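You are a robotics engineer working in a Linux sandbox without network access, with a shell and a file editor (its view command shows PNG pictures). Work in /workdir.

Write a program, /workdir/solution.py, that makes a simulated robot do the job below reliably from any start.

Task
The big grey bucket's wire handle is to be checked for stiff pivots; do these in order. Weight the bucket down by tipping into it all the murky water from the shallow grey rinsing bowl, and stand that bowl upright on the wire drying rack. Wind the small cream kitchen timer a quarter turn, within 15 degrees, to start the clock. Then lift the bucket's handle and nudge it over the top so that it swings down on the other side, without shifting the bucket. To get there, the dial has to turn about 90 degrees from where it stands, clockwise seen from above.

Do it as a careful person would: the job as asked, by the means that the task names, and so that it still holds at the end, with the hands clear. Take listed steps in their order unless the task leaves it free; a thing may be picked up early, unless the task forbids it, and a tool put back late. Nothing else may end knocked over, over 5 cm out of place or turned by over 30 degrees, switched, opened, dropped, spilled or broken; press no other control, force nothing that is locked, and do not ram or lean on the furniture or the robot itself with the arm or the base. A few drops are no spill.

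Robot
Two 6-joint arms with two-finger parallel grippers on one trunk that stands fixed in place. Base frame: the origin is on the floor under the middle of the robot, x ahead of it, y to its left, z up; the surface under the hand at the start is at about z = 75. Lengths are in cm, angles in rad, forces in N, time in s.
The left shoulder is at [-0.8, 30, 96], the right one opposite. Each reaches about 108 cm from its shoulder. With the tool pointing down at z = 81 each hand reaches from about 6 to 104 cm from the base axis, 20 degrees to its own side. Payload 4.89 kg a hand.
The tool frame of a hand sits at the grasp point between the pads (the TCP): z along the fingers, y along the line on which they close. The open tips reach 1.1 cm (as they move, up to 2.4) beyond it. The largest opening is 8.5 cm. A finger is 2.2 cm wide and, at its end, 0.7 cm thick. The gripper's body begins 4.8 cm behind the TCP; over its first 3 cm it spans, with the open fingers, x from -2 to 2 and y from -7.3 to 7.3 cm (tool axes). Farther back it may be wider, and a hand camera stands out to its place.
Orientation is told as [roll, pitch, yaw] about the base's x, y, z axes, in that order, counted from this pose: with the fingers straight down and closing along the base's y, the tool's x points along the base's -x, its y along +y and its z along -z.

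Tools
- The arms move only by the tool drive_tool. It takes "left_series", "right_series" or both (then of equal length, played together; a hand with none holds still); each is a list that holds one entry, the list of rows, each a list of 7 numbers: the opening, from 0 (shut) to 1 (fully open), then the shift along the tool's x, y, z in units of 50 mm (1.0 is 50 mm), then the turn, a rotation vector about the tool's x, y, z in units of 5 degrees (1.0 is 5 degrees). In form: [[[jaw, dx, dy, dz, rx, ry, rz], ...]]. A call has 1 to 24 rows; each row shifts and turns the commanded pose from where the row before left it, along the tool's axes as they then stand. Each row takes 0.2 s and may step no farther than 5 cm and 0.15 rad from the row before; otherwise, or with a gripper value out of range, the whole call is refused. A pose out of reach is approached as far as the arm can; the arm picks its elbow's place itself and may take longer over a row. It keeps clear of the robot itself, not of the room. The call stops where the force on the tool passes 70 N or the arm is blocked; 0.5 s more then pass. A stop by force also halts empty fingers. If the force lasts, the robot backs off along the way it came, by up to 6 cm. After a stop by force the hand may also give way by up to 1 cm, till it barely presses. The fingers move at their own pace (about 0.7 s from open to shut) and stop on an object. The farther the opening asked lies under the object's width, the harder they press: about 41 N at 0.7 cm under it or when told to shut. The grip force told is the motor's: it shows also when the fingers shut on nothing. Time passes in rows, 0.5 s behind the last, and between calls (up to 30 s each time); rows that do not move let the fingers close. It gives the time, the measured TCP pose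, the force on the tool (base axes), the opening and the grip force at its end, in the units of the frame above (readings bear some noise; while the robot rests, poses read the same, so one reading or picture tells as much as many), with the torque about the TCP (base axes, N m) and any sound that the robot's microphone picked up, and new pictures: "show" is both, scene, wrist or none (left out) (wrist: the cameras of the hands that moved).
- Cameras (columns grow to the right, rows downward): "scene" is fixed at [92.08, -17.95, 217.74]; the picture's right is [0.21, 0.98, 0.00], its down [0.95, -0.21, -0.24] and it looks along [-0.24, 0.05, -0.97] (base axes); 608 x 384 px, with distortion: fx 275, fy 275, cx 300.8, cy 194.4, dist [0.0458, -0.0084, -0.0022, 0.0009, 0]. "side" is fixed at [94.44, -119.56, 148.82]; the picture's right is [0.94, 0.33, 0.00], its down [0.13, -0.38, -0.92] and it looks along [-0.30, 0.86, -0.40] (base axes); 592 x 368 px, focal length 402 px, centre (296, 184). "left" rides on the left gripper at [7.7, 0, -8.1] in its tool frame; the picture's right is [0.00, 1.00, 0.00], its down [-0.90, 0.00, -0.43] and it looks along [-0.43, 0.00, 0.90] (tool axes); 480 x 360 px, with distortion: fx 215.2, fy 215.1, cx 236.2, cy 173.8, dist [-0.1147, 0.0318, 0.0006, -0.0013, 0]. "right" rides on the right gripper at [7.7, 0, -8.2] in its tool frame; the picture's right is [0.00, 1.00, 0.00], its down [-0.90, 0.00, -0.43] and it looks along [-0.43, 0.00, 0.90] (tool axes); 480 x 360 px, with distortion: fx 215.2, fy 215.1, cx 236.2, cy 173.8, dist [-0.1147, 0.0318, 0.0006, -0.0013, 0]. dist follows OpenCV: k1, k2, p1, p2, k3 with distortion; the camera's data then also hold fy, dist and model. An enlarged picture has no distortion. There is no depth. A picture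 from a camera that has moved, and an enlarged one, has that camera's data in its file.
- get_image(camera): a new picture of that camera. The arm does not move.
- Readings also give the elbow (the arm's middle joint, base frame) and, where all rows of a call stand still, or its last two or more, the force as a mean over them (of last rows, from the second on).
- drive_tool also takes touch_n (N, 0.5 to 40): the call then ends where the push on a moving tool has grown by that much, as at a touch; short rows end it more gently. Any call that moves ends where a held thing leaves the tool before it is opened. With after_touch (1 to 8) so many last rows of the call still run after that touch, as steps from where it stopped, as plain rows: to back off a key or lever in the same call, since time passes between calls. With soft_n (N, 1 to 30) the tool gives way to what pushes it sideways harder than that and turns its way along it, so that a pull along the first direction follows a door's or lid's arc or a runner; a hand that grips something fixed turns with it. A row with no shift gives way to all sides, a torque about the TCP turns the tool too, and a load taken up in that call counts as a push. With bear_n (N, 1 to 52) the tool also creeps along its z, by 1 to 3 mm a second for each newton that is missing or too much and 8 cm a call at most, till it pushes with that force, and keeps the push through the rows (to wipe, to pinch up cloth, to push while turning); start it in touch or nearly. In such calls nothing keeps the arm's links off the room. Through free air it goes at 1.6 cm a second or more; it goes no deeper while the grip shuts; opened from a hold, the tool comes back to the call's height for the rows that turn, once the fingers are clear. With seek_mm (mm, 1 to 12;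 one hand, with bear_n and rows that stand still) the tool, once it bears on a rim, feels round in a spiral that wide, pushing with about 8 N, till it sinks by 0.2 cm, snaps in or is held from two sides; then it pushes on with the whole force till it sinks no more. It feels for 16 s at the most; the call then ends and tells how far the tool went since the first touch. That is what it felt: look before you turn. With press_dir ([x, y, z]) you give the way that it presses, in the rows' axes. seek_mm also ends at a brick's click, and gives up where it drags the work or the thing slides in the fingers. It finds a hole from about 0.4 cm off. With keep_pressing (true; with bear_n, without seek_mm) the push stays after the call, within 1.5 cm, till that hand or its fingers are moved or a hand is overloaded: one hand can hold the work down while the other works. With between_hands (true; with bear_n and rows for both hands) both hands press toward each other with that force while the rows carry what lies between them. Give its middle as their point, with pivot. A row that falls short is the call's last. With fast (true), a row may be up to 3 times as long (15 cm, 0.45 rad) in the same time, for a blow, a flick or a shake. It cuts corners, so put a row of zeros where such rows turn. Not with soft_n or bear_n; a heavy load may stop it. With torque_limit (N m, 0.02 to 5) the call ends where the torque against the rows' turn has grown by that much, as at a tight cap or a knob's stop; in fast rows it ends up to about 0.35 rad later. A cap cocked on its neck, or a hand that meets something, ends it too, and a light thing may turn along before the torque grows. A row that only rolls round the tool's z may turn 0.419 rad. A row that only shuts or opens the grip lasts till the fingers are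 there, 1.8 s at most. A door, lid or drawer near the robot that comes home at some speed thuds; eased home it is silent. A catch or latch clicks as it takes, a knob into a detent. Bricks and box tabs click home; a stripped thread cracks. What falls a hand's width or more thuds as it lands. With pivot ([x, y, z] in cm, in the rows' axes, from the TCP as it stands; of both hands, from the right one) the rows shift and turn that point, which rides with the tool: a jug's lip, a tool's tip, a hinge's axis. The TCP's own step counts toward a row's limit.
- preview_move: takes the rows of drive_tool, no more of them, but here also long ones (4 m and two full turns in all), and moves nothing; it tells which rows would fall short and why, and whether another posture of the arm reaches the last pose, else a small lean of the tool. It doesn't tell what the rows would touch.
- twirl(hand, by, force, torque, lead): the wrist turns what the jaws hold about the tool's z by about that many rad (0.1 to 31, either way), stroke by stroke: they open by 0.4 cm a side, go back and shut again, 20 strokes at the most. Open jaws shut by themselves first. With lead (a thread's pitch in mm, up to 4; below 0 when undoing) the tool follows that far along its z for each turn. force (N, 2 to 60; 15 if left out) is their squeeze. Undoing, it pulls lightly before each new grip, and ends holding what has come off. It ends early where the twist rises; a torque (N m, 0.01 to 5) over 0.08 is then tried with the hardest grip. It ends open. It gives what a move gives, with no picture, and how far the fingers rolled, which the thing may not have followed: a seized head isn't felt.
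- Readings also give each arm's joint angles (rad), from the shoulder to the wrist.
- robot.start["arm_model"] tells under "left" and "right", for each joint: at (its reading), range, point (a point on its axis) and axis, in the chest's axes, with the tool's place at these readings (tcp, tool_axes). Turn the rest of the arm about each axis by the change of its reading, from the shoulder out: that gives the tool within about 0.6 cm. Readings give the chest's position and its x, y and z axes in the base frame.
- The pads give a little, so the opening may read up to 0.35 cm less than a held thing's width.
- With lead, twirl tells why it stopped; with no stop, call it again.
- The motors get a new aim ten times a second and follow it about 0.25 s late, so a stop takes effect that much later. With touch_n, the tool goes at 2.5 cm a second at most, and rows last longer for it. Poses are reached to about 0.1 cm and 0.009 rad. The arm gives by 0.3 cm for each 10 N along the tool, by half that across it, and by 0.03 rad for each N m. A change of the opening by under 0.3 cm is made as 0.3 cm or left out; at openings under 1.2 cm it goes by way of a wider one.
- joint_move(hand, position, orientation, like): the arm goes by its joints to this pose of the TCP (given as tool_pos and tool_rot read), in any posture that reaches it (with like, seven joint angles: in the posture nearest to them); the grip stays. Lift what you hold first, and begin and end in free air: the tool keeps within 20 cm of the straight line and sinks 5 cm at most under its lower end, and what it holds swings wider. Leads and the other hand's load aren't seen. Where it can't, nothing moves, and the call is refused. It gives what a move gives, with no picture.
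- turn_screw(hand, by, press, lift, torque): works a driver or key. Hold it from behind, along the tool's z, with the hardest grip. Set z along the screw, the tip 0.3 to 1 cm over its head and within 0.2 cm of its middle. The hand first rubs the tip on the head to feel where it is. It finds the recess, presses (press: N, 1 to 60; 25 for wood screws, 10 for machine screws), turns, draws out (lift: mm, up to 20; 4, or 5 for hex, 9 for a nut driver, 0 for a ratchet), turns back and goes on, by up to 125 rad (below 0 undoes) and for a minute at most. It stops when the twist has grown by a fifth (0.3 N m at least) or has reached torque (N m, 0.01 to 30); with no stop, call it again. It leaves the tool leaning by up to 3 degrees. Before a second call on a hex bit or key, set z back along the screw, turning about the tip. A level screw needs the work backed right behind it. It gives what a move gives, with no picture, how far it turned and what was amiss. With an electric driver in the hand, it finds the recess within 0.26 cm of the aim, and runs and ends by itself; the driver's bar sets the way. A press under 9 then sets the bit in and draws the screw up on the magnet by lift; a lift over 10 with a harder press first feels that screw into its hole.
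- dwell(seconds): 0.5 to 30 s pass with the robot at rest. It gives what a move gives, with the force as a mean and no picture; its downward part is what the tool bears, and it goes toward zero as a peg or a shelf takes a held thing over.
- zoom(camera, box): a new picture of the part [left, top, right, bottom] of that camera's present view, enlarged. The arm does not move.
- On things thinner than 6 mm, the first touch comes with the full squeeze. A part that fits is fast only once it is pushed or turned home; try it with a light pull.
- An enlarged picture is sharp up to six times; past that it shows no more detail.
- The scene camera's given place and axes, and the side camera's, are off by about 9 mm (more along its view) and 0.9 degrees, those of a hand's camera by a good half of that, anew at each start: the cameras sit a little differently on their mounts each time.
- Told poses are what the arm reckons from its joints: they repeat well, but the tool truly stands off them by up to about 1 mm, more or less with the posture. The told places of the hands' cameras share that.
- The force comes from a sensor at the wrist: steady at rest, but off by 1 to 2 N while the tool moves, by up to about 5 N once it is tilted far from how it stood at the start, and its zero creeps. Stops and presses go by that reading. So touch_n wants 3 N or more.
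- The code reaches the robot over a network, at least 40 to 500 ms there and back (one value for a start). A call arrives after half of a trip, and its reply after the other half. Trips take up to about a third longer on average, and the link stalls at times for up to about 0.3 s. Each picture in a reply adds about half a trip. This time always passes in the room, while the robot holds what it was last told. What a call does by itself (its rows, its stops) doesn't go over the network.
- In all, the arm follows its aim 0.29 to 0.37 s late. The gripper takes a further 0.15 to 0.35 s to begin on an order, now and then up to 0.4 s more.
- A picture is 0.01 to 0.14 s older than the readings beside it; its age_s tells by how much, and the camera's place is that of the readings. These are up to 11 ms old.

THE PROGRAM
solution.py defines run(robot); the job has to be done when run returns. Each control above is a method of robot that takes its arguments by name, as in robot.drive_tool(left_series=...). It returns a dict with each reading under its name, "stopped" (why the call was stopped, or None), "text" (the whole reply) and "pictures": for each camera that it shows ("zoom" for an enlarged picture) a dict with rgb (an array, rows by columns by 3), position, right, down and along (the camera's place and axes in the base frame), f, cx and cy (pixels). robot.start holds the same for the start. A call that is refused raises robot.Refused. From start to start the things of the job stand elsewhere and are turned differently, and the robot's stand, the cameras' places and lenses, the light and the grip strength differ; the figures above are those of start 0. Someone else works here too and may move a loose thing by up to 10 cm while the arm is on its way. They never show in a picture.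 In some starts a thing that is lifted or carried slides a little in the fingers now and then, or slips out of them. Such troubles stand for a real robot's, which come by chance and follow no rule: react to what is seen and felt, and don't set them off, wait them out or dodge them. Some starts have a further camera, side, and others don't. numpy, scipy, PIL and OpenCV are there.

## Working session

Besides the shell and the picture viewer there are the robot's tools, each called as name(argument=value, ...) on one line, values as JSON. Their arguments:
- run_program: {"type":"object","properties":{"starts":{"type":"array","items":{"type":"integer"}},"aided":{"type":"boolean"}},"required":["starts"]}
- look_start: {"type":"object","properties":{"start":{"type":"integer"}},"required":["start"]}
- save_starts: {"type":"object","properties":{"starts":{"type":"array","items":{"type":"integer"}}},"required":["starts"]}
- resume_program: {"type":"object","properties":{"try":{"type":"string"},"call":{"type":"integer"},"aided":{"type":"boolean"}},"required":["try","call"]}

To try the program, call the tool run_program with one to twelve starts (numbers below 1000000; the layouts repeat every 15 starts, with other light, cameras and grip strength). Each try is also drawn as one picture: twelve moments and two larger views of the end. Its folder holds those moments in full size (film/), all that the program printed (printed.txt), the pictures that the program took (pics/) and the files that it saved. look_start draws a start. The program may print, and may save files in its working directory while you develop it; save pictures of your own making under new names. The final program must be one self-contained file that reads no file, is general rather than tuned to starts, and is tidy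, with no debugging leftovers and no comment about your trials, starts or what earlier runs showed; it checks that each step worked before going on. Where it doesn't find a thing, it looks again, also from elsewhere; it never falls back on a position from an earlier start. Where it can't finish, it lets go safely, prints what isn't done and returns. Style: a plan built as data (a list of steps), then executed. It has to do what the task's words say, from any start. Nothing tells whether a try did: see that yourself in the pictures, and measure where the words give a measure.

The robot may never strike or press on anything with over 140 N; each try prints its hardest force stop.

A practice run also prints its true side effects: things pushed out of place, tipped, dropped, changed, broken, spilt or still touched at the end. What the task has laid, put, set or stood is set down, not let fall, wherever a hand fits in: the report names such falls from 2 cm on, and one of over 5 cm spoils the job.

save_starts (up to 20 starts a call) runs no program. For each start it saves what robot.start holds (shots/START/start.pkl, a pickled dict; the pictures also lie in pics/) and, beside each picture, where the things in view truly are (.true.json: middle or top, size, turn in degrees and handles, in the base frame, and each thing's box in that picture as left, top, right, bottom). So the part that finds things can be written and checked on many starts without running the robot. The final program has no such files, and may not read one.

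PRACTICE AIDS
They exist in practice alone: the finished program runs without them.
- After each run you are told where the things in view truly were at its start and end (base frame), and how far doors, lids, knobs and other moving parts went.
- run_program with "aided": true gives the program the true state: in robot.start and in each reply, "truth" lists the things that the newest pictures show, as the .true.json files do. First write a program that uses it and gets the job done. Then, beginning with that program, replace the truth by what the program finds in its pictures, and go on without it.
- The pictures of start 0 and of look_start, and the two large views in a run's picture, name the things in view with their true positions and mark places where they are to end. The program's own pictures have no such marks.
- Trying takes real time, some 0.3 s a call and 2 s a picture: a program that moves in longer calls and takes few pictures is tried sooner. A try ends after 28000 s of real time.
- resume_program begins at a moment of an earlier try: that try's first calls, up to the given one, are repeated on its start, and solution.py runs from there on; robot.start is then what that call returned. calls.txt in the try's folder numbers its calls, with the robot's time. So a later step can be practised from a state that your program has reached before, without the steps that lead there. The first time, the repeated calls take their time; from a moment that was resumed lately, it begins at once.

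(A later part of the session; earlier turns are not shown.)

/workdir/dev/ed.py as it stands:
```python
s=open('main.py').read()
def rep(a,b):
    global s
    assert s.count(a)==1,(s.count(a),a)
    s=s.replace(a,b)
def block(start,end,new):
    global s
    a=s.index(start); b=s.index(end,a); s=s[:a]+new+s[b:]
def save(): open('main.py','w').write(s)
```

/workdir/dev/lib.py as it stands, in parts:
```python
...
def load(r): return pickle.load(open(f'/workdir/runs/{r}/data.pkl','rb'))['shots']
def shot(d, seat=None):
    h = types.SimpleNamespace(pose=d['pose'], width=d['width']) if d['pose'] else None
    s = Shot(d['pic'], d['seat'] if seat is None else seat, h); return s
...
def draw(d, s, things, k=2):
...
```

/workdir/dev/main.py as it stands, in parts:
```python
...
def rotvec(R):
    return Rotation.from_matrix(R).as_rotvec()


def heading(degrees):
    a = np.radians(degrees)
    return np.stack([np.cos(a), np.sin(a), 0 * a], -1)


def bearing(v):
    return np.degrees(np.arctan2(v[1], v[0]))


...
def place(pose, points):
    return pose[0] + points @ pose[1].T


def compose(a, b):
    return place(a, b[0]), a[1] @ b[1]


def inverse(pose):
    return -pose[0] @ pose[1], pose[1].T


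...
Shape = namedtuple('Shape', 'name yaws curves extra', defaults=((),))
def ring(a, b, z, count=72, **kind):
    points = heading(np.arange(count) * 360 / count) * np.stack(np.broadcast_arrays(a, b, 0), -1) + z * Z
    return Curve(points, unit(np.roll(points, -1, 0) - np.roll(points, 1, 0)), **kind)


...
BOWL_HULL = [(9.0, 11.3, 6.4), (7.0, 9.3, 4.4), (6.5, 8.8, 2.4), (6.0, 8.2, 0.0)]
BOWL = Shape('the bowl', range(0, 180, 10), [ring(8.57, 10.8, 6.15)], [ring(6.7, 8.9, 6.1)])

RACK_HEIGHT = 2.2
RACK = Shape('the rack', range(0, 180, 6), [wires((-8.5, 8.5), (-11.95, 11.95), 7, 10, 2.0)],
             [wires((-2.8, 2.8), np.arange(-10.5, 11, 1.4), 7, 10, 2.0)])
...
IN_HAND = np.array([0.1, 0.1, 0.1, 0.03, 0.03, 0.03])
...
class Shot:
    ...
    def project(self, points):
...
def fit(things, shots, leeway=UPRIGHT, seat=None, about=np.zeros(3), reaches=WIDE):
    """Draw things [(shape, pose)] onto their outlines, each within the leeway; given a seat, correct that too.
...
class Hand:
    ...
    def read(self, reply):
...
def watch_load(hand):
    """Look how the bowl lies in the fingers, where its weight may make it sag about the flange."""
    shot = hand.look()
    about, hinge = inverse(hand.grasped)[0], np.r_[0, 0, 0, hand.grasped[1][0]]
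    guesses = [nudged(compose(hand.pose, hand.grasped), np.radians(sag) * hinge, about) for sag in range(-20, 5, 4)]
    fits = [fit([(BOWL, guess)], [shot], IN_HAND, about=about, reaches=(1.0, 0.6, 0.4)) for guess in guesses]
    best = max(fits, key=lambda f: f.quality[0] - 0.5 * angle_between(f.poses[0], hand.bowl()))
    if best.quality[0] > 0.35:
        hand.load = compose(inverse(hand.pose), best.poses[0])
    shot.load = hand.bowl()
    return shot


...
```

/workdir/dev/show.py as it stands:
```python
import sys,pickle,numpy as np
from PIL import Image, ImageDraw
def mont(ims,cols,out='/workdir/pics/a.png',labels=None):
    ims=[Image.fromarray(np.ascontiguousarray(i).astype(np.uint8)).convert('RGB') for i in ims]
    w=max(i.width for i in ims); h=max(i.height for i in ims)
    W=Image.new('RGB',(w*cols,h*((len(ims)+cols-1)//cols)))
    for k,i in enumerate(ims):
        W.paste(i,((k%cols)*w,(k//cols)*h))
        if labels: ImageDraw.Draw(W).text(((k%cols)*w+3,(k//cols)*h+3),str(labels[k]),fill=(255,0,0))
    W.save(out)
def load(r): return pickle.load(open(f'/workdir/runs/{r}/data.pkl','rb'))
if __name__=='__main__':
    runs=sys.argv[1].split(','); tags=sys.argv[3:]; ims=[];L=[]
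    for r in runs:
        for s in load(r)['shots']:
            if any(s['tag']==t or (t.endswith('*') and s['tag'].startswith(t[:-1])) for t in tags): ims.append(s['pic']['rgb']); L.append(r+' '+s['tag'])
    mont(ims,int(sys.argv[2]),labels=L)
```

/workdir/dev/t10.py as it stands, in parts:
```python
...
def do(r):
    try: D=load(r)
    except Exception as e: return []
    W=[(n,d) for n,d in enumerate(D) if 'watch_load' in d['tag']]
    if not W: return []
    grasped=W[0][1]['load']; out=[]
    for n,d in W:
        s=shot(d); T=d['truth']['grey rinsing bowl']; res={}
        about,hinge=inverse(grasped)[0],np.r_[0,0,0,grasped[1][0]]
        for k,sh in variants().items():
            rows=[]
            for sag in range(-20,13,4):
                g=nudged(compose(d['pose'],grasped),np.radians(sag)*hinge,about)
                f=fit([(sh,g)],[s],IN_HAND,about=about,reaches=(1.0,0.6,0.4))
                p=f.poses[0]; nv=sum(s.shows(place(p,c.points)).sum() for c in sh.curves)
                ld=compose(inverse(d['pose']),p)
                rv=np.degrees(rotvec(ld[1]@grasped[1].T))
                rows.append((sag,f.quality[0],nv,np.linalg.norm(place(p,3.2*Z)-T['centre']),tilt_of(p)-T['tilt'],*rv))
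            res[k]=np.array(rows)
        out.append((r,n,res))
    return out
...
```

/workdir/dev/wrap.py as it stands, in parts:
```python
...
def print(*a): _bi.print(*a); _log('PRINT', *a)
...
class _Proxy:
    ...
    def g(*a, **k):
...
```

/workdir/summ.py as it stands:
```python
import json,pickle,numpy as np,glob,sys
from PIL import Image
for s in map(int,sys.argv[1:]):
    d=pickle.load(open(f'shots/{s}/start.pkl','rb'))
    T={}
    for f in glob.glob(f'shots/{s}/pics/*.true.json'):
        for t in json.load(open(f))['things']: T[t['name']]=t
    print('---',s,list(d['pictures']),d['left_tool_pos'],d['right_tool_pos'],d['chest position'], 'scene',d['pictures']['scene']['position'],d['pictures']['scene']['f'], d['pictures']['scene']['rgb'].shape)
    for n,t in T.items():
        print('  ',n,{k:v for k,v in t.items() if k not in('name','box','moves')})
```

View /workdir/runs/018_start113/film.png

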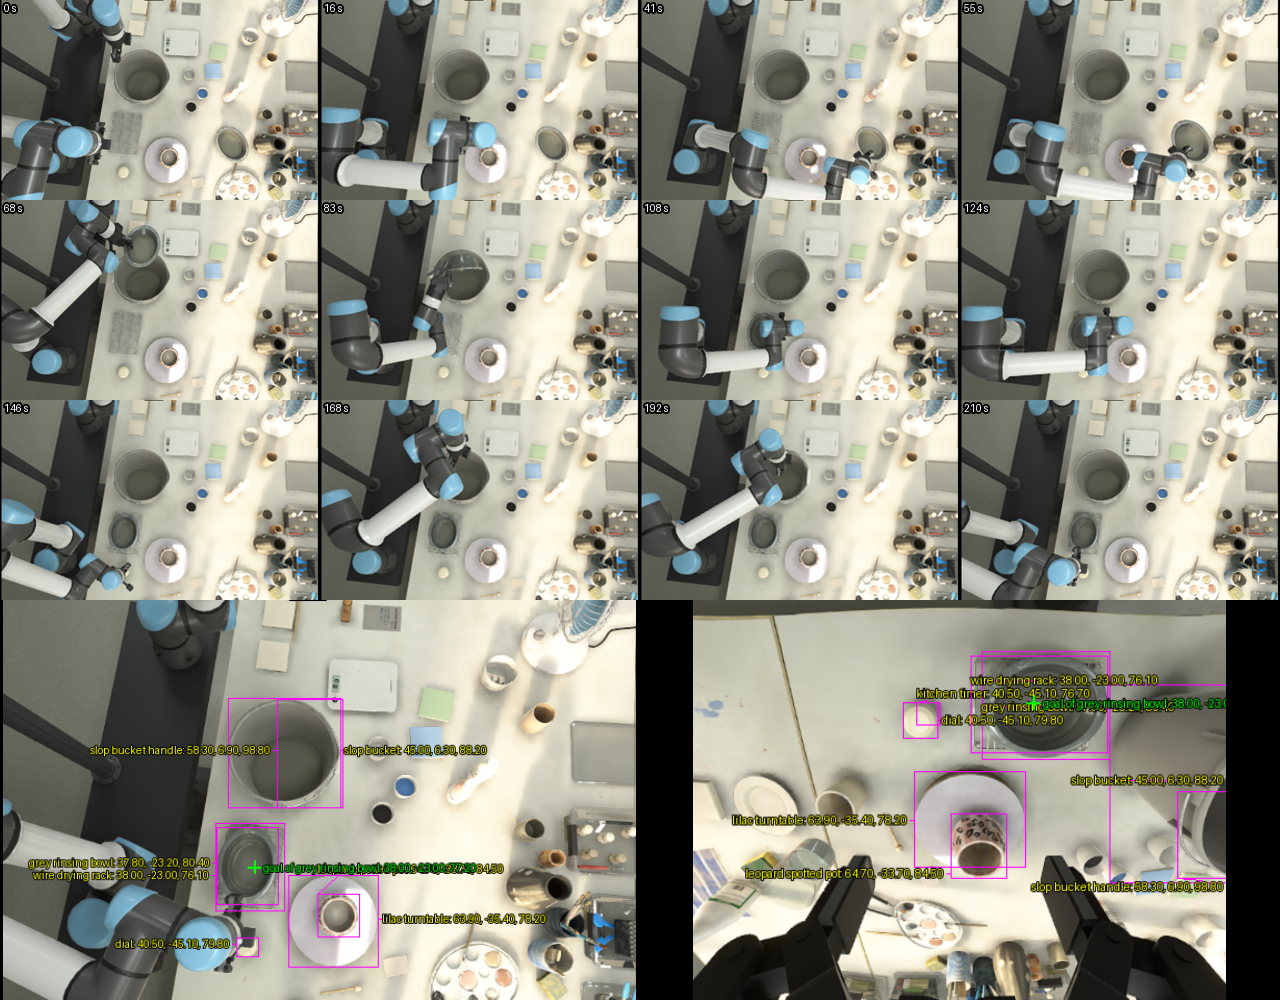

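```bash
cd /workdir/dev; grep "watch" ../runs/018_start105/log.txt | cut -c1-150; cat > t9.py <<'E'
from lib import *
D=load('018_start105')
W=[i for i,d in enumerate(D) if 'watch_load' in d['tag']]
ims=[]
for i,j in list(zip(W,W[1:]))[:9]:
    d=D[i]; s=shot(d); print(i,d['width'])
    ims.append(draw(d,s,[(BOWL,compose(d['pose'],D[j]['load']))],k=1))
mont(ims,3)
E
python t9.py
```

```text
  45.9   watch 9 [0.19 0.38 0.24 0.32 0.49 0.41 0.24] [104.6  -17.21  77.75] 38 sag 2.1
  49.5   watch 10 [0.25 0.29 0.25 0.29 0.38 0.62 0.22] [ 96.7  -17.44 100.07] 37 sag 0.7
  53.8   watch 11 [0.27 0.35 0.3  0.34 0.43 0.43 0.46] [ 71.34  -3.76 107.09] 9 sag 5.0
  58.7   watch 13 [0.21 0.33 0.4  0.3  0.47 0.39 0.25] [ 43.77  20.53 104.72] -13 sag 3.4
  60.8   watch 14 [0.37 0.36 0.26 0.37 0.42 0.49 0.41] [ 44.23  19.89 105.59] -15 sag 3.0
  67.6   watch 16 [0.25 0.36 0.15 0.22 0.44 0.39 0.43] [ 43.94  22.24 110.59] -7 sag 1.5
  72.1   watch 17 [0.24 0.33 0.27 0.41 0.31 0.46 0.51] [ 44.56  18.81 114.08] 4 sag 1.3
  75.3   watch 18 [0.24 0.28 0.29 0.29 0.44 0.51 0.61] [ 45.4   13.55 117.98] 17 sag 1.6
  86.3   watch 19 [0.3  0.37 0.35 0.36 0.42 0.48 0.29] [ 44.04  20.11 105.35] -14 sag 3.1
  92.0   watch 20 [0.33 0.44 0.28 0.3  0.34 0.34 0.32] [ 43.99 -23.3   99.17] -177 sag 12.3
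  94.9   watch 21 [0.24 0.32 0.27 0.19 0.49 0.65 0.23] [ 42.01 -23.13  87.64] 178 sag 1.5
  97.8   watch 22 [0.25 0.25 0.23 0.24 0.25 0.58 0.28] [ 43.14 -18.36  79.83] -178 sag 0.8
9 1.48
10 1.48
11 1.48
13 1.48
14 1.48
16 1.48
17 1.48
18 1.48
19 1.48
```

View /workdir/pics/a.png

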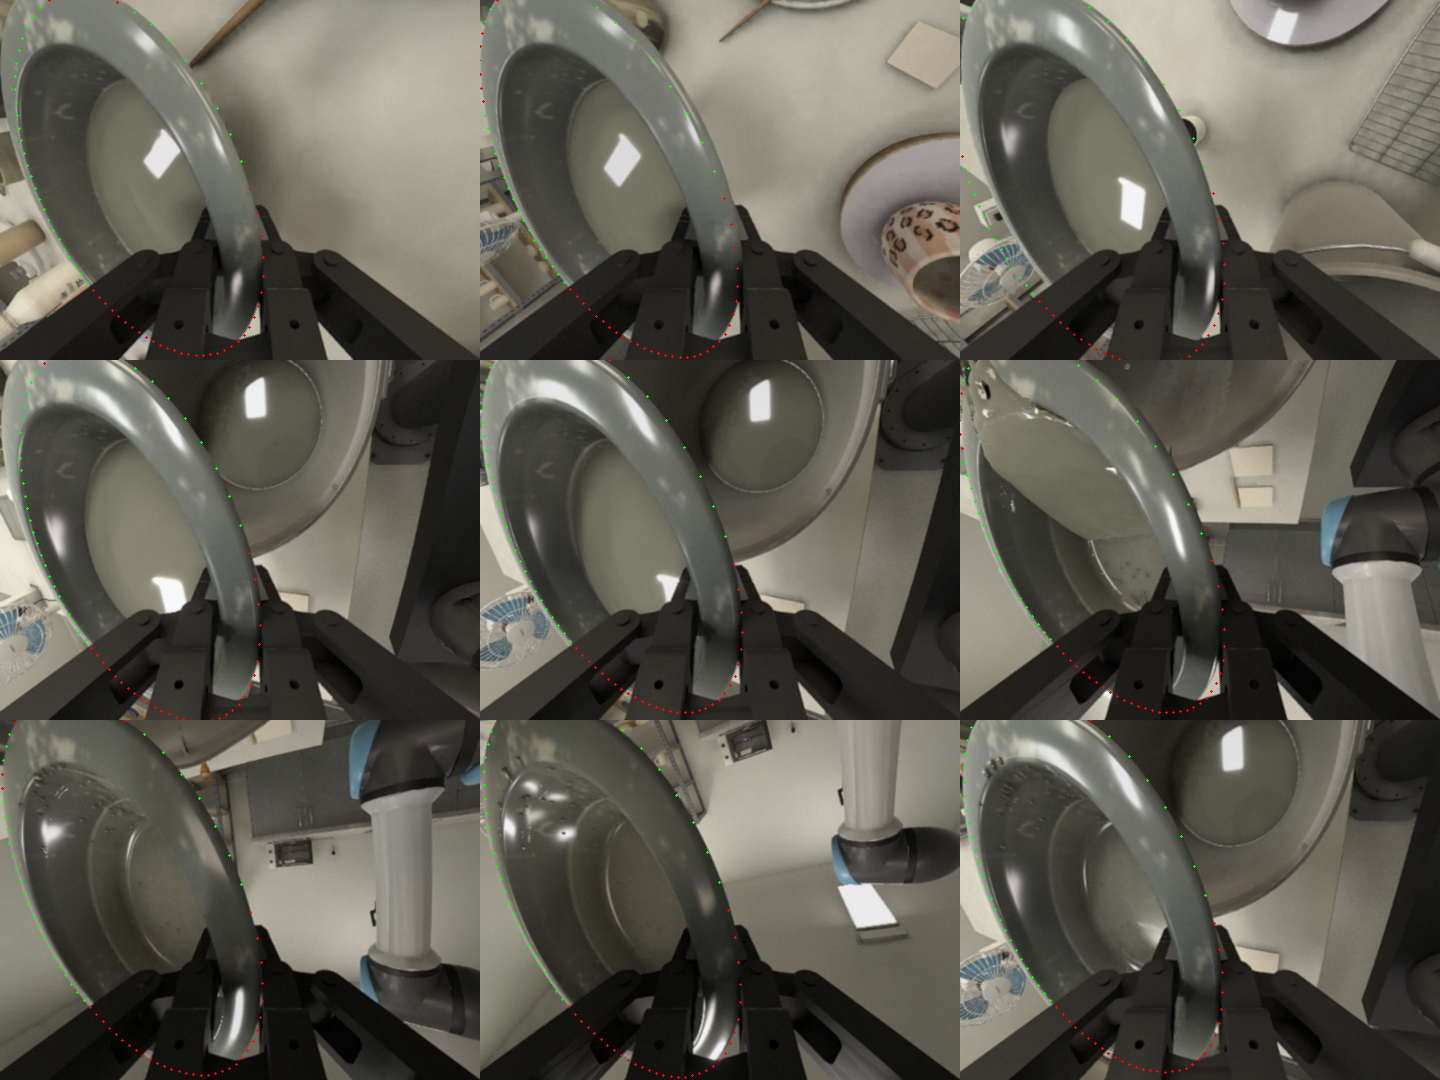

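```bash
cd /workdir/dev; cat > t18.py <<'E'
from lib import *
import glob
runs=[r.split('/')[-1] for r in sorted(glob.glob('../runs/01[2-5]*'))][::2]
ims=[]
for r in runs:
    D=load(r); W=[d for d in D if 'watch_load' in d['tag']]; d=W[0]; s=shot(d)
    p=compose(d['pose'],d['load'])
    az=bearing(-d['load'][1][1])   # grip bearing in the bowl
    ang=az+np.arange(0,-200,-0.5)+10
    offs=np.arange(1.0,-3.2,-0.04)
    P=np.array([heading(ang)*[8.57+o,10.8+o,0]+6.15*Z for o in offs])
    px=s.project(place(p,P))
    im=cv2.remap(d['pic']['rgb'],px.astype(np.float32),None,cv2.INTER_LINEAR)
    for o in (0,-1,-2): im[int(round((1-o)/0.04)),::8]=(255,0,0)
    ims.append(im)
mont(ims,3)
E
python t18.py
```

```text
(no output)
```

View /workdir/pics/a.png

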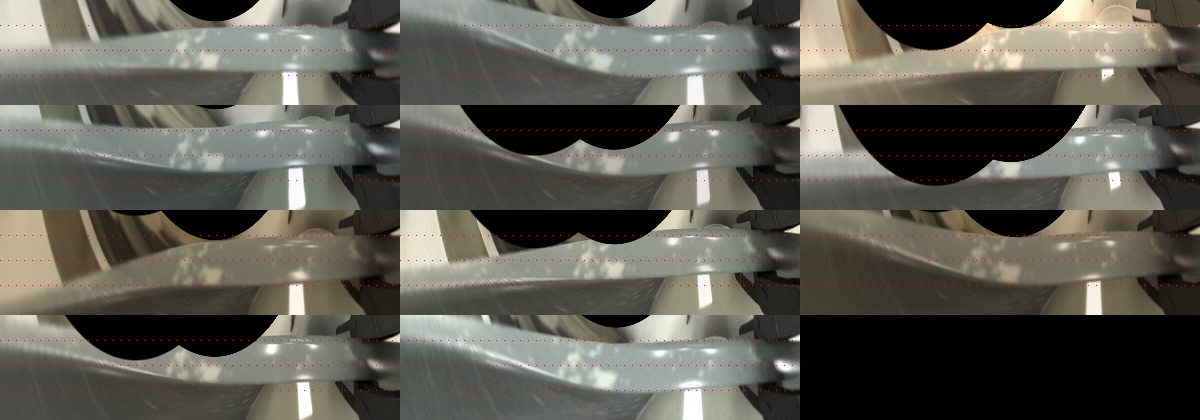

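```bash
cd /workdir/dev; cat > t19.py <<'E'
from lib import *
from scipy.optimize import minimize
R=pickle.load(open('t13.pkl','rb')); C={}; S=[]
for r,n,rows in R[::5]:
    if r not in C: C.clear(); C[r]=load(r)
    d=C[r][n]; g=[x for x in C[r] if 'watch_load' in x['tag']][0]['load']
    best=max([a for a in rows if a[0]<=4],key=lambda a:a[1]-0.1*a[2])
    S.append((shot(d),best[3],inverse(g)[0]))
def shape(x): return Shape('b',(),[ring(*x[:3],120),ring(*x[3:],120)])
def cost(x):
    sh=shape(x); return -np.mean([fit([(sh,p)],[s],IN_HAND,about=a,reaches=(0.6,0.4)).quality[0] for s,p,a in S])
x0=np.array([8.6,10.85,6.15,6.82,9.05,6.15]); print(cost(x0),flush=True)
r=minimize(cost,x0,method='Nelder-Mead',options=dict(maxfev=260,initial_simplex=np.vstack([x0,x0+0.15*np.eye(6)])))
print(r.x,r.fun)
E
time OMP_NUM_THREADS=1 python t19.py
```

```text
-0.5053744985823007
[ 8.41 10.8   6.07  7.01  8.97  6.46] -0.6494475568449084
real	4m0.153s
user	3m59.780s
sys	0m0.235s
```

```bash
cd /workdir/dev; sed -i "s/^    return {'outer'.*/    return {'new':Shape('b',(),[ring(8.41,10.8,6.07,120),ring(7.0,8.97,6.46,120)])}/; s/range(-20,13,4)/range(-20,13,3)/; s/t10.pkl/t10b.pkl/" t10.py; OMP_NUM_THREADS=1 python t10.py; cat > t15.py <<'E'
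import pickle,numpy as np
np.set_printoptions(precision=2,suppress=True,linewidth=200)
for f,k in (('t10.pkl','outer'),('t10b.pkl','new')):
  R=pickle.load(open(f,'rb'))
  for hi in (4,12):
   for pw in (0,0.25,0.5):
    E=[];M=[];Q=[];J=[];last=None
    for r,n,res in R:
        if r!=last: prev=None; last=r
        a=res[k]; a=a[a[:,0]<=hi]
        s=a[:,1]-pw*np.radians(np.linalg.norm(a[:,5:]-(0 if prev is None else prev),axis=1)); b=s.argmax()
        if prev is not None: J.append(np.linalg.norm(a[b,5:]-prev))
        prev=a[b,5:]
        E.append(a[b,3]); Q.append(a[b,1]); bad=a[:,3]>1.2
        M.append(s[~bad].max()-s[bad].max() if bad.any() and (~bad).any() else 1)
    E=np.array(E)
    print(k,hi,pw,'err',np.percentile(E,[50,95,100]),'q',np.percentile(Q,[0,5,50]),'margin',np.percentile(M,[0,1,5,50]),'jit',np.percentile(J,[50,75,90]))
E
python t15.py
```

```text
236
outer 4 0 err [0.26 0.6  2.17] q [0.41 0.46 0.6 ] margin [-0.07  0.03  0.11  0.28] jit [1.27 2.2  3.57]
outer 4 0.25 err [0.25 0.54 1.55] q [0.4  0.46 0.6 ] margin [-0.06  0.04  0.16  0.34] jit [1.2  2.13 3.3 ]
outer 4 0.5 err [0.25 0.54 1.55] q [0.4  0.46 0.6 ] margin [-0.05  0.06  0.2   0.39] jit [1.2  2.13 3.3 ]
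outer 12 0 err [0.26 0.65 2.91] q [0.41 0.46 0.6 ] margin [-0.15 -0.    0.09  0.24] jit [1.29 2.24 3.71]
outer 12 0.25 err [0.25 0.54 2.91] q [0.4  0.46 0.6 ] margin [-0.14  0.04  0.12  0.29] jit [1.2  2.13 3.36]
outer 12 0.5 err [0.25 0.56 2.91] q [0.38 0.46 0.6 ] margin [-0.13  0.01  0.15  0.34] jit [1.2  2.12 3.36]
new 4 0 err [0.34 0.63 1.04] q [0.51 0.58 0.67] margin [0.04 0.09 0.15 0.27] jit [1.33 1.93 3.02]
new 4 0.25 err [0.35 0.63 1.04] q [0.51 0.58 0.67] margin [0.05 0.11 0.18 0.32] jit [1.31 1.9  2.87]
new 4 0.5 err [0.35 0.63 1.04] q [0.51 0.58 0.67] margin [0.05 0.13 0.2  0.36] jit [1.28 1.87 2.86]
new 12 0 err [0.34 0.63 1.04] q [0.51 0.58 0.67] margin [0.04 0.07 0.12 0.25] jit [1.33 1.93 3.02]
new 12 0.25 err [0.35 0.63 1.04] q [0.51 0.58 0.67] margin [0.05 0.1  0.14 0.29] jit [1.31 1.9  2.87]
new 12 0.5 err [0.35 0.63 1.04] q [0.51 0.58 0.67] margin [0.05 0.12 0.17 0.33] jit [1.28 1.87 2.86]
```

```bash
cd /workdir/dev; cat > e5.py <<'E'
exec(open('ed.py').read())
rep("""[ring(6.7, 8.9, 6.1)])
""","""[ring(6.7, 8.9, 6.1)])
# From as near as the hand that holds it, both edges of the bowl's flange show clearly.
HELD_BOWL = Shape('the bowl', (), [ring(8.4, 10.8, 6.05, 120), ring(7.0, 8.95, 6.45, 120)])
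""")
rep("for sag in range(-20, 5, 4)]","for sag in range(-21, 4, 3)]")
rep("fit([(BOWL, guess)], [shot], IN_HAND","fit([(HELD_BOWL, guess)], [shot], IN_HAND")
rep("best.quality[0] > 0.35","best.quality[0] > 0.45")
save()
E
python e5.py; cat > t20.py <<'E'
from lib import *
import glob
for r in [r.split('/')[-1] for r in sorted(glob.glob('../runs/018*'))]+['016_start70']:
    D=load(r); W=[d for d in D if 'watch_load' in d['tag']]; g=W[0]['load']; o=[]
    h=types.SimpleNamespace(grasped=g,load=g); h.bowl=lambda: compose(h.pose,h.load)
    F=M.fit; Q=[]
    def spy(*a,**k): f=F(*a,**k); Q.append(f.quality[0]); return f
    M.fit=spy
    for d in W[:12]:
        h.pose=d['pose']; h.look=lambda: shot(d); del Q[:]; watch_load(h)
        o.append('%.0f/%.2f'%(np.degrees(rotvec(h.load[1]@g[1].T))[0],max(Q)))
    M.fit=F; print(r,*o)
E
python t20.py; awk 'length>120' main.py; cat main.py wrap.py > ../solution.py
```

```text
018_start105 1/0.65 1/0.62 1/0.70 1/0.62 0/0.57 -0/0.58 1/0.52 -0/0.69 1/0.59 2/0.69 2/0.67 2/0.68
018_start106 2/0.71 -3/0.65 -4/0.72 -4/0.63 -4/0.64 -4/0.62 -3/0.70 -4/0.65 -3/0.52 -4/0.66 -3/0.75
018_start107 -1/0.61 1/0.67 -0/0.70 -1/0.67 0/0.70 -0/0.49 -0/0.67 -0/0.66 1/0.63 1/0.63 1/0.64
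018_start108 -3/0.62 -2/0.66 -4/0.69 -4/0.68 -4/0.64 -3/0.67 -5/0.74 -4/0.64 -3/0.67 -4/0.69 -4/0.78
018_start109 2/0.64 3/0.69 1/0.71 0/0.65 0/0.64 -0/0.66 1/0.62 0/0.63 2/0.67 2/0.70 1/0.72
018_start110 0/0.65 1/0.73 -0/0.74 -1/0.66 0/0.59 -0/0.57 -0/0.68 -6/0.67 -4/0.65 -4/0.68 -4/0.75
018_start111 -1/0.69 0/0.70 -2/0.72 -3/0.70 -3/0.68 -0/0.69 -0/0.72 -2/0.67 -0/0.66 -1/0.73 -1/0.73
018_start113 2/0.63 2/0.70 1/0.73 -4/0.69 -3/0.68 -4/0.66 -4/0.55 -5/0.66 -2/0.69 -1/0.66 -1/0.76 -1/0.73
016_start70 2/0.65 2/0.65 2/0.66 2/0.74 1/0.73 1/0.70 0/0.59 -0/0.62 -4/0.70 -2/0.64 -1/0.69 -1/0.75
```

run_program(starts=[112,114,115,116,117,118,119,128])

```text
start 112: the program ran to its end; ended at 234 s after 128 calls; force stops 0; side effects: none; picture: runs/019_start112/film.png
truly, at the start (base frame, cm): grey rinsing bowl middle [99.7, -17.0, 78.2], turned -50.0 degrees; slop bucket middle [47.0, 15.0, 88.2], turned 0.0 degrees; wire drying rack top [38.0, -18.0, 77.2], turned -90.0 degrees; dial middle [39.0, -39.1, 79.8], turned to 0.0 degrees (shut 0.0, open 355.0); slop bucket handle middle [47.0, 1.7, 98.8], turned to 93.0 degrees (shut 93.0, open -93.0)
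truly, at the end (base frame, cm): grey rinsing bowl middle [37.7, -17.8, 80.4], turned 87.0 degrees; slop bucket middle [47.0, 15.0, 88.2], turned 0.0 degrees; wire drying rack top [38.0, -18.0, 77.2], turned -90.0 degrees; dial middle [39.0, -39.2, 79.8], turned to 91.3 degrees (shut 0.0, open 355.0); slop bucket handle middle [47.0, 28.3, 98.8], turned to -93.0 degrees (shut 93.0, open -93.0); kitchen timer middle [39.0, -39.2, 76.7], turned -82.0 degrees; leopard spotted pot middle [64.7, -28.7, 84.5], turned -90.0 degrees; wire drying rack middle [38.0, -18.0, 76.1], turned -90.0 degrees
truly, parts that move: dial turns from 0 (shut) to 355 (open) degrees: 0 at the start, 0 to 97.4 on the way, 91.3 at the end; slop bucket handle turns from 93 (shut) to -93 (open) degrees: 93 at the start, -93 to 93 on the way, -93 at the end; lilac turntable turns from 0 (shut) to 360 (open) degrees: -0 at the start, -0 to -0 on the way, -0 at the end; kitchen scale tare button slides from 0 (shut) to 2 (open) mm: -0 at the start, -0 to -0 on the way, -0 at the end
bowl tipped to 104 degrees, about 270 ml poured
dial turned by 97 degrees
all done

start 114: the program ran to its end; ended at 223 s after 132 calls; force stops 0; side effects: none; picture: runs/019_start114/film.png
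truly, at the start (base frame, cm): grey rinsing bowl middle [99.7, -17.0, 78.2], turned -50.0 degrees; slop bucket middle [47.0, 15.0, 88.2], turned 0.0 degrees; wire drying rack top [38.0, -18.0, 77.2], turned -90.0 degrees; dial middle [44.7, -51.6, 79.8], turned to 0.0 degrees (shut 0.0, open 355.0); slop bucket handle middle [47.0, 1.7, 98.8], turned to 93.0 degrees (shut 93.0, open -93.0); leopard spotted pot middle [64.7, -28.7, 84.5], turned -90.0 degrees
truly, at the end (base frame, cm): grey rinsing bowl middle [37.6, -18.0, 80.4], turned 93.0 degrees; slop bucket middle [47.0, 15.0, 88.2], turned 0.0 degrees; wire drying rack top [38.0, -18.0, 77.2], turned -90.0 degrees; dial middle [44.6, -51.5, 79.8], turned to 88.5 degrees (shut 0.0, open 355.0); slop bucket handle middle [47.0, 28.3, 98.8], turned to -93.0 degrees (shut 93.0, open -93.0); leopard spotted pot middle [64.7, -28.7, 84.5], turned -90.0 degrees; kitchen timer middle [44.6, -51.5, 76.7], turned 172.0 degrees; wire drying rack middle [38.0, -18.0, 76.1], turned -90.0 degrees
truly, parts that move: dial turns from 0 (shut) to 355 (open) degrees: 0 at the start, 0 to 94.5 on the way, 88.5 at the end; slop bucket handle turns from 93 (shut) to -93 (open) degrees: 93 at the start, -93 to 93 on the way, -93 at the end; lilac turntable turns from 0 (shut) to 360 (open) degrees: -0 at the start, -0 to -0 on the way, -0 at the end; kitchen scale tare button slides from 0 (shut) to 2 (open) mm: -0 at the start, -0 to -0 on the way, -0 at the end
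bowl tipped to 105 degrees, about 330 ml poured
dial turned by 94 degrees
all done

start 115: the program ran to its end; ended at 210 s after 130 calls; force stops 0; side effects: none; picture: runs/019_start115/film.png
truly, at the start (base frame, cm): grey rinsing bowl middle [99.7, -22.0, 78.2], turned -50.0 degrees; slop bucket middle [47.0, 10.0, 88.2], turned 0.0 degrees; wire drying rack top [38.0, -23.0, 77.2], turned -90.0 degrees; dial middle [36.6, -62.0, 79.8], turned to 0.0 degrees (shut 0.0, open 355.0); slop bucket handle middle [47.0, -3.3, 98.8], turned to 93.0 degrees (shut 93.0, open -93.0)
truly, at the end (base frame, cm): grey rinsing bowl middle [37.8, -22.8, 80.4], turned 87.0 degrees; slop bucket middle [47.0, 10.0, 88.2], turned 0.0 degrees; wire drying rack top [38.0, -23.0, 77.2], turned -90.0 degrees; dial middle [36.8, -61.8, 79.8], turned to 90.1 degrees (shut 0.0, open 355.0); slop bucket handle middle [47.0, 23.3, 98.8], turned to -93.0 degrees (shut 93.0, open -93.0); leopard spotted pot middle [64.7, -33.7, 84.5], turned -90.0 degrees; wire drying rack middle [38.0, -23.0, 76.1], turned -90.0 degrees; lilac turntable middle [63.9, -35.4, 78.2], turned to -0.0 degrees (shut 0.0, open 360.0)
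truly, parts that move: dial turns from 0 (shut) to 355 (open) degrees: 0 at the start, 0 to 95.7 on the way, 90.1 at the end; slop bucket handle turns from 93 (shut) to -93 (open) degrees: 93 at the start, -93 to 93 on the way, -93 at the end; lilac turntable turns from 0 (shut) to 360 (open) degrees: -0 at the start, -0 to -0 on the way, -0 at the end; kitchen scale tare button slides from 0 (shut) to 2 (open) mm: -0 at the start, -0 to -0 on the way, -0 at the end
bowl tipped to 104 degrees, about 330 ml poured
dial turned by 95 degrees
all done

start 116: the program ran to its end; ended at 276 s after 139 calls; force stops 0; side effects: none; picture: runs/019_start116/film.png
truly, at the start (base frame, cm): grey rinsing bowl middle [99.7, -22.0, 78.2], turned -50.0 degrees; slop bucket middle [47.0, 10.0, 88.2], turned 0.0 degrees; wire drying rack top [38.0, -23.0, 77.2], turned -90.0 degrees; dial middle [45.8, -66.7, 79.8], turned to 0.0 degrees (shut 0.0, open 355.0); slop bucket handle middle [47.0, -3.3, 98.8], turned to 93.0 degrees (shut 93.0, open -93.0)
truly, at the end (base frame, cm): grey rinsing bowl middle [37.9, -23.0, 80.4], turned 92.0 degrees; slop bucket middle [47.0, 10.0, 88.2], turned 0.0 degrees; wire drying rack top [38.0, -23.0, 77.2], turned -90.0 degrees; dial middle [46.0, -66.5, 79.8], turned to 89.3 degrees (shut 0.0, open 355.0); slop bucket handle middle [47.0, 23.3, 98.8], turned to -93.0 degrees (shut 93.0, open -93.0); leopard spotted pot middle [64.7, -33.7, 84.5], turned -90.0 degrees; wire drying rack middle [38.0, -23.0, 76.1], turned -90.0 degrees; lilac turntable middle [63.9, -35.4, 78.2], turned to -0.0 degrees (shut 0.0, open 360.0)
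truly, parts that move: dial turns from 0 (shut) to 355 (open) degrees: 0 at the start, 0 to 97.1 on the way, 89.3 at the end; slop bucket handle turns from 93 (shut) to -93 (open) degrees: 93 at the start, -93 to 93 on the way, -93 at the end; lilac turntable turns from 0 (shut) to 360 (open) degrees: -0 at the start, -0 to -0 on the way, -0 at the end; kitchen scale tare button slides from 0 (shut) to 2 (open) mm: -0 at the start, -0 to -0 on the way, -0 at the end
bowl tipped to 104 degrees, about 340 ml poured
dial turned by 96 degrees
all done

start 117: the program ran to its end; ended at 239 s after 142 calls; force stops 0; side effects: none; picture: runs/019_start117/film.png
truly, at the start (base frame, cm): grey rinsing bowl middle [104.7, -17.0, 78.2], turned -50.0 degrees; slop bucket middle [52.0, 15.0, 88.2], turned 0.0 degrees; wire drying rack top [43.0, -18.0, 77.2], turned -90.0 degrees; dial middle [50.6, -50.6, 79.8], turned to 0.0 degrees (shut 0.0, open 355.0); slop bucket handle middle [52.0, 1.7, 98.8], turned to 93.0 degrees (shut 93.0, open -93.0)
truly, at the end (base frame, cm): grey rinsing bowl middle [43.0, -18.4, 80.4], turned 93.0 degrees; slop bucket middle [52.0, 15.0, 88.2], turned 0.0 degrees; wire drying rack top [43.0, -18.0, 77.2], turned -90.0 degrees; dial middle [50.7, -50.5, 79.8], turned to 89.8 degrees (shut 0.0, open 355.0); slop bucket handle middle [52.0, 28.3, 98.8], turned to -93.0 degrees (shut 93.0, open -93.0); kitchen timer middle [50.7, -50.5, 76.7], turned -4.0 degrees; leopard spotted pot middle [69.7, -28.7, 84.5], turned -90.0 degrees
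truly, parts that move: dial turns from 0 (shut) to 355 (open) degrees: 0 at the start, 0 to 96.6 on the way, 89.8 at the end; slop bucket handle turns from 93 (shut) to -93 (open) degrees: 93 at the start, -93 to 93 on the way, -93 at the end; lilac turntable turns from 0 (shut) to 360 (open) degrees: -0 at the start, -0 to -0 on the way, -0 at the end; kitchen scale tare button slides from 0 (shut) to 2 (open) mm: -0 at the start, -0 to -0 on the way, -0 at the end
bowl tipped to 105 degrees, about 350 ml poured
dial turned by 96 degrees
all done

start 118: the program ran to its end; ended at 211 s after 133 calls; force stops 0; side effects: none; picture: runs/019_start118/film.png
truly, at the start (base frame, cm): grey rinsing bowl middle [99.7, -22.0, 78.2], turned -50.0 degrees; slop bucket middle [47.0, 10.0, 88.2], turned 0.0 degrees; wire drying rack top [38.0, -23.0, 77.2], turned -90.0 degrees; dial middle [33.2, -62.6, 79.8], turned to 0.0 degrees (shut 0.0, open 355.0); slop bucket handle middle [47.0, -3.3, 98.8], turned to 93.0 degrees (shut 93.0, open -93.0)
truly, at the end (base frame, cm): grey rinsing bowl middle [37.8, -23.0, 80.4], turned 91.0 degrees; slop bucket middle [47.0, 10.0, 88.2], turned 0.0 degrees; wire drying rack top [38.0, -23.0, 77.2], turned -90.0 degrees; dial middle [33.3, -62.5, 79.8], turned to 90.6 degrees (shut 0.0, open 355.0); slop bucket handle middle [47.0, 23.3, 98.8], turned to -93.0 degrees (shut 93.0, open -93.0); leopard spotted pot middle [64.7, -33.7, 84.5], turned -90.0 degrees; wire drying rack middle [38.0, -23.0, 76.1], turned -90.0 degrees; lilac turntable middle [63.9, -35.4, 78.2], turned to -0.0 degrees (shut 0.0, open 360.0)
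truly, parts that move: dial turns from 0 (shut) to 355 (open) degrees: 0 at the start, 0 to 96.5 on the way, 90.6 at the end; slop bucket handle turns from 93 (shut) to -93 (open) degrees: 93 at the start, -93 to 93 on the way, -93 at the end; lilac turntable turns from 0 (shut) to 360 (open) degrees: -0 at the start, -0 to -0 on the way, -0 at the end; kitchen scale tare button slides from 0 (shut) to 2 (open) mm: -0 at the start, -0 to -0 on the way, -0 at the end
bowl tipped to 104 degrees, about 400 ml poured
dial turned by 95 degrees
all done

start 119: the program ran to its end; ended at 279 s after 140 calls; force stops 0; side effects: none; picture: runs/019_start119/film.png
truly, at the start (base frame, cm): grey rinsing bowl middle [104.7, -22.0, 78.2], turned -50.0 degrees; slop bucket middle [52.0, 10.0, 88.2], turned 0.0 degrees; wire drying rack top [43.0, -23.0, 77.2], turned -90.0 degrees; dial middle [40.8, -57.7, 79.8], turned to 0.0 degrees (shut 0.0, open 355.0); slop bucket handle middle [52.0, -3.3, 98.8], turned to 93.0 degrees (shut 93.0, open -93.0)
truly, at the end (base frame, cm): grey rinsing bowl middle [42.6, -23.1, 80.4], turned 92.0 degrees; slop bucket middle [52.0, 10.0, 88.2], turned 0.0 degrees; wire drying rack top [43.0, -23.0, 77.2], turned -90.0 degrees; dial middle [40.8, -57.7, 79.8], turned to 89.6 degrees (shut 0.0, open 355.0); slop bucket handle middle [52.0, 23.3, 98.8], turned to -93.0 degrees (shut 93.0, open -93.0); wire drying rack middle [43.0, -23.0, 76.1], turned -90.0 degrees; leopard spotted pot middle [69.7, -33.7, 84.5], turned -90.0 degrees; kitchen timer middle [40.8, -57.7, 76.7], turned 173.0 degrees
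truly, parts that move: dial turns from 0 (shut) to 355 (open) degrees: 0 at the start, 0 to 96.5 on the way, 89.6 at the end; slop bucket handle turns from 93 (shut) to -93 (open) degrees: 93 at the start, -93 to 93 on the way, -93 at the end; lilac turntable turns from 0 (shut) to 360 (open) degrees: -0 at the start, -0 to -0 on the way, -0 at the end; kitchen scale tare button slides from 0 (shut) to 2 (open) mm: -0 at the start, -0 to -0 on the way, -0 at the end
bowl tipped to 105 degrees, about 250 ml poured
dial turned by 96 degrees
all done

start 128: the program ran to its end; ended at 251 s after 138 calls; force stops 0; side effects: none; picture: runs/019_start128/film.png
truly, at the start (base frame, cm): grey rinsing bowl middle [99.7, -22.0, 78.2], turned -50.0 degrees; slop bucket middle [45.0, 6.3, 88.2], turned -88.0 degrees; wire drying rack top [38.0, -23.0, 77.2], turned -90.0 degrees; dial middle [40.5, -44.9, 79.8], turned to 0.0 degrees (shut 0.0, open 355.0); slop bucket handle middle [31.7, 5.7, 98.8], turned to 93.0 degrees (shut 93.0, open -93.0)
truly, at the end (base frame, cm): grey rinsing bowl middle [37.4, -23.0, 80.4], turned 92.0 degrees; slop bucket middle [45.0, 6.3, 88.2], turned -88.0 degrees; wire drying rack top [38.0, -23.0, 77.2], turned -90.0 degrees; dial middle [40.5, -45.0, 79.8], turned to 91.1 degrees (shut 0.0, open 355.0); slop bucket handle middle [58.3, 6.9, 98.8], turned to -93.0 degrees (shut 93.0, open -93.0); leopard spotted pot middle [64.7, -33.7, 84.5], turned -90.0 degrees; kitchen timer middle [40.5, -45.0, 76.7], turned -1.0 degrees; wire drying rack middle [38.0, -23.0, 76.1], turned -90.0 degrees; lilac turntable middle [63.9, -35.4, 78.2], turned to -0.0 degrees (shut 0.0, open 360.0)
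truly, parts that move: dial turns from 0 (shut) to 355 (open) degrees: 0 at the start, 0 to 97 on the way, 91.1 at the end; slop bucket handle turns from 93 (shut) to -93 (open) degrees: 93 at the start, -93 to 93 on the way, -93 at the end; lilac turntable turns from 0 (shut) to 360 (open) degrees: -0 at the start, -0 to -0 on the way, -0 at the end
bowl tipped to 105 degrees, about 380 ml poured
dial turned by 97 degrees
all done
```

```bash
cd /workdir/dev; python summ.py 019; cp main.py ../solution.py; grep -n "#\|\"\"\"" ../solution.py | cut -c1-170; grep -n "open(\|import\|truth\|print(" ../solution.py
```

```text
019_start112 | sv2 0.57/0.76/0.75 | bowl3 q0.44 e0.0 | bkt2 q0.55 e0.0 | rack2 q0.74 e0.0 | tim1 q0.66 e0.0 | rb6 q0.41 e0.0 | push1 q0.64 e0.0 | watch q0.51 e0.0 sag7 | tick6 0.50 | dial 97.41  0.98 | hc 0.41/0.34 | prev3
019_start114 | sv2 0.75/0.79/0.77 | bowl3 q0.65 e0.0 | bkt2 q0.59 e0.0 | rack2 q0.70 e0.0 | tim1 q0.80 e0.0 | rb6 q0.39 e0.0 | push1 q0.67 e0.0 | watch q0.59 e0.0 sag8 | tick6 0.51 | dial 93.86  0.97 | hc 0.34/0.40 | prev5
019_start115 | sv2 0.69/0.63/0.71 | bowl3 q0.50 e0.0 | bkt2 q0.61 e0.0 | rack2 q0.68 e0.0 | tim1 q0.75 e0.0 | rb6 q0.42 e0.0 | push1 q0.80 e0.0 | watch q0.57 e0.0 sag5 | tick6 0.52 | dial 94.67  0.97 | hc 0.42/0.40 | prev5
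019_start116 | sv2 0.78/0.80/0.83 | bowl3 q0.76 e0.0 | bkt2 q0.59 e0.0 | rack2 q0.69 e0.0 | tim1 q0.74 e0.0 | rb7 q0.52 e0.0 | push1 q0.76 e0.0 | watch q0.58 e0.0 sag8 | tick7 0.09 | dial 95.51  0.98 | hc 0.42/0.37 | prev6
019_start117 | sv2 0.73/0.78/0.82 | bowl3 q0.64 e0.0 | bkt2 q0.47 e0.0 | rack2 q0.70 e0.0 | tim1 q0.77 e0.0 | rb6 q0.64 e0.0 | push1 q0.55 e0.0 | watch q0.56 e0.0 sag7 | tick6 0.49 | dial 96.04  0.96 | hc 0.39/0.37 | prev14
019_start118 | sv2 0.70/0.72/0.74 | bowl3 q0.72 e0.0 | bkt2 q0.58 e0.0 | rack2 q0.63 e0.0 | tim1 q0.68 e0.0 | rb6 q0.45 e0.0 | push1 q0.69 e0.0 | watch q0.59 e0.0 sag2 | tick6 0.53 | dial 95.38  0.95 | hc 0.41/0.38 | prev6
019_start119 | sv2 0.71/0.71/0.80 | bowl3 q0.71 e0.0 | bkt2 q0.56 e0.0 | rack2 q0.68 e0.0 | tim1 q0.70 e0.0 | rb7 q0.38 e0.0 | push1 q0.63 e0.0 | watch q0.60 e0.0 sag2 | tick7 0.02 | dial 96.03  0.96 | hc 0.38/0.38 | prev9
019_start128 | sv2 0.71/0.80/0.78 | bowl3 q0.72 e0.0 | bkt2 q0.44 e0.0 | rack5 q0.65 e0.0 | tim1 q0.75 e0.0 | rb6 q0.37 e0.0 | push1 q0.64 e0.0 | watch q0.62 e0.0 sag6 | tick6 0.48 | dial 96.95  0.96 | hc 0.22/0.20 | prev5
1:"""Tip the rinsing bowl into the bucket, rack it, wind the timer, swing the bucket's handle over.
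5:"""
24:    """A step did not come out as it should."""
27:# ---------------------------------------------------------------- geometry
102:    """The turn from one pose to the other, in rad."""
107:    """Poses along the straight way from a to b, turning about the vertical the short or the long way round."""
122:    """The point of an ellipse that lies farthest along a level direction."""
126:# ---------------------------------------------------------------- the things
128:# A curve shows as an edge or as a thin line, where the cosine between its outward
129:# normal and the way to the camera lies within `facing`.
131:# `yaws` are the turns worth trying; `extra` curves help to tell a thing but not to measure it.
141:    """Straight wires along y at each of xs and along x at each of ys."""
150:# From as near as the hand that holds it, both edges of the bowl's flange show clearly.
157:# The bucket's spout points along its -x, and the handle's pivots lie on its y.
171:# ---------------------------------------------------------------- seeing
183:    """The pose after a shift and a turn (rad) in its own axes, about a point of its own."""
189:    """A picture with its camera; `seat` corrects the camera's told pose, and `hand` may stand in its view."""
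219:        """Where the rays to the points cross a plane of the pose's frame, coming from its upper side."""
243:    """Strength and doubled direction of the edges that the shots show in a level plane, and how well it is seen."""
256:    """The likeliest upright poses of a shape with its middle in the area, best first."""
286:    """Where a shot shows a curve, looked for about `reach` cm to both sides of where the pose puts it."""
319:    """Draw things [(shape, pose)] onto their outlines, each within the leeway; given a seat, correct that too.
322:    """
357:    """(quality, pose) of a thing that stands near a pose, be it very near or less so."""
363:    """(quality, pose) of what is most like the shape in the area."""
373:    """The pose of a thing that stood at `pose` and may since have been moved; None if the shots don't show it."""
382:    """The bucket's pose with the turn at which its rim, unrolled along the spout's bulge, is straightest."""
396:    """How much brighter than the table around it a timer's top would be."""
403:    """Poses of the small, round and pale things on the table, the likeliest timer first."""
413:    """The timer's side, degree by degree: the ink on the dial's scale, the red below it, and how well each is seen."""
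436:    """Share of the ink's variation that comes as one tick a minute."""
443:    """Bearing of the pointer on the timer's base, or None."""
450:    """How far the dial went clockwise against the pointer between two bands, and how well their numerals match."""
464:    """How much brighter the handle's white grip is than the wall below and beside it, if it rests toward a bearing."""
481:    """The tool pose from which its camera sees a point along a bearing and so far below the level.
484:    """
490:# ---------------------------------------------------------------- moving
493:    """One arm with its gripper and camera; the held bowl lay at `grasped` in the tool frame and now lies at `load`."""
533:        """Follow the way; tell why it was cut short, if it was."""
546:        """A way to the goal that crosses at the floor's height or above and leaves `then` in reach, or None."""
555:        """Go to the goal if there is a route, and tell whether there was."""
573:        """An enlarged picture of what a shot from the present pose shows around a point."""
581:        """The tool pose that puts the held bowl at a pose."""
588:# ---------------------------------------------------------------- the job
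590:# Views as (point looked at, distance, bearing, dip); the second round is for what the first doesn't find.
604:    """The hands, and all that is known so far."""
621:    """Take a hand up and out of the way; the left one swings out round its shoulder."""
633:    """Find the bowl, the bucket and the rack, and from their outlines how the cameras really sit."""
654:    """Where a thing stands now: from here, else from above it and from other sides."""
666:    """The tool pose with the fingers round the flange, leaning in toward the bowl's middle along a bearing."""
673:    """Where the bowl goes first: up, and a little toward the robot, where the arm has more reach."""
678:    """Look how the bowl lies in the fingers, where its weight may make it sag about the flange."""
691:    """Take the bowl to a pose with a soft start and stop, and set it right if it has sagged on the way."""
701:    """Look all over the table and the rack for a bowl that is not where it was left."""
752:    """The bowl's pose with its lip over the bucket's middle, tipped toward one side of where the fingers point."""
763:    """Carry the bowl level to where the pouring starts; gives the bearing and side to pour with."""
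815:    """Lower the bowl from just above a pose till it stands, let go and draw back."""
835:    """Bring the bowl to a height over the rack, wide of the bucket; gives the pose in which it is to stand."""
870:    """Look closely at the timer from where the hand is: its pose and its band."""
879:    """Of the small round things on the table, the timer is the one with minute ticks round it."""
892:    """The timer's band as seen from about a bearing, or None if the hand can't get there."""
905:    """Read the dial all round before it is touched."""
916:    """How far the dial stands turned from where it was at first."""
929:    """Grip the dial from above and turn it clockwise, pressing down so that the base stays."""
960:    """Wind a little past the quarter, since the dial runs back while the rest is done."""
974:    """The hand that works on one side of the bucket, with the other one out of its way."""
981:    """The bearing near `side` toward which the handle's grip is seen to rest, or None."""
999:    """The bucket's pose from right above it, seen with the hand turned two ways."""
1019:    """The tool pose in which the side of the shut fingers, as a ramp, holds the handle `swing` degrees off upright."""
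1030:    """Slide the shut fingers under the grip, and let it ride up them and over the top."""
1068:    """After trouble: a bowl that is well in hand is kept, level; otherwise the hands let go and get clear."""
1086:    """Put a held bowl back where it stood and take the hand away."""
1112:    """Do one thing; tell whether it went without trouble."""
6:from collections import Counter, namedtuple
7:from operator import itemgetter
9:import cv2
10:import numpy as np
11:from scipy.ndimage import gaussian_filter
12:from scipy.optimize import least_squares
13:from scipy.spatial.transform import Rotation
809:    print(f'bowl tipped to {steepest:.0f} degrees, about {100 * (full - empty):.0f} ml poured')
968:    print(f'dial turned by {turned:.0f} degrees')
1116:        print(f'{what}: {trouble}')
1132:            print('not done: ' + '; '.join(step.what for step in left_to_do))
1134:    print('all done')
```

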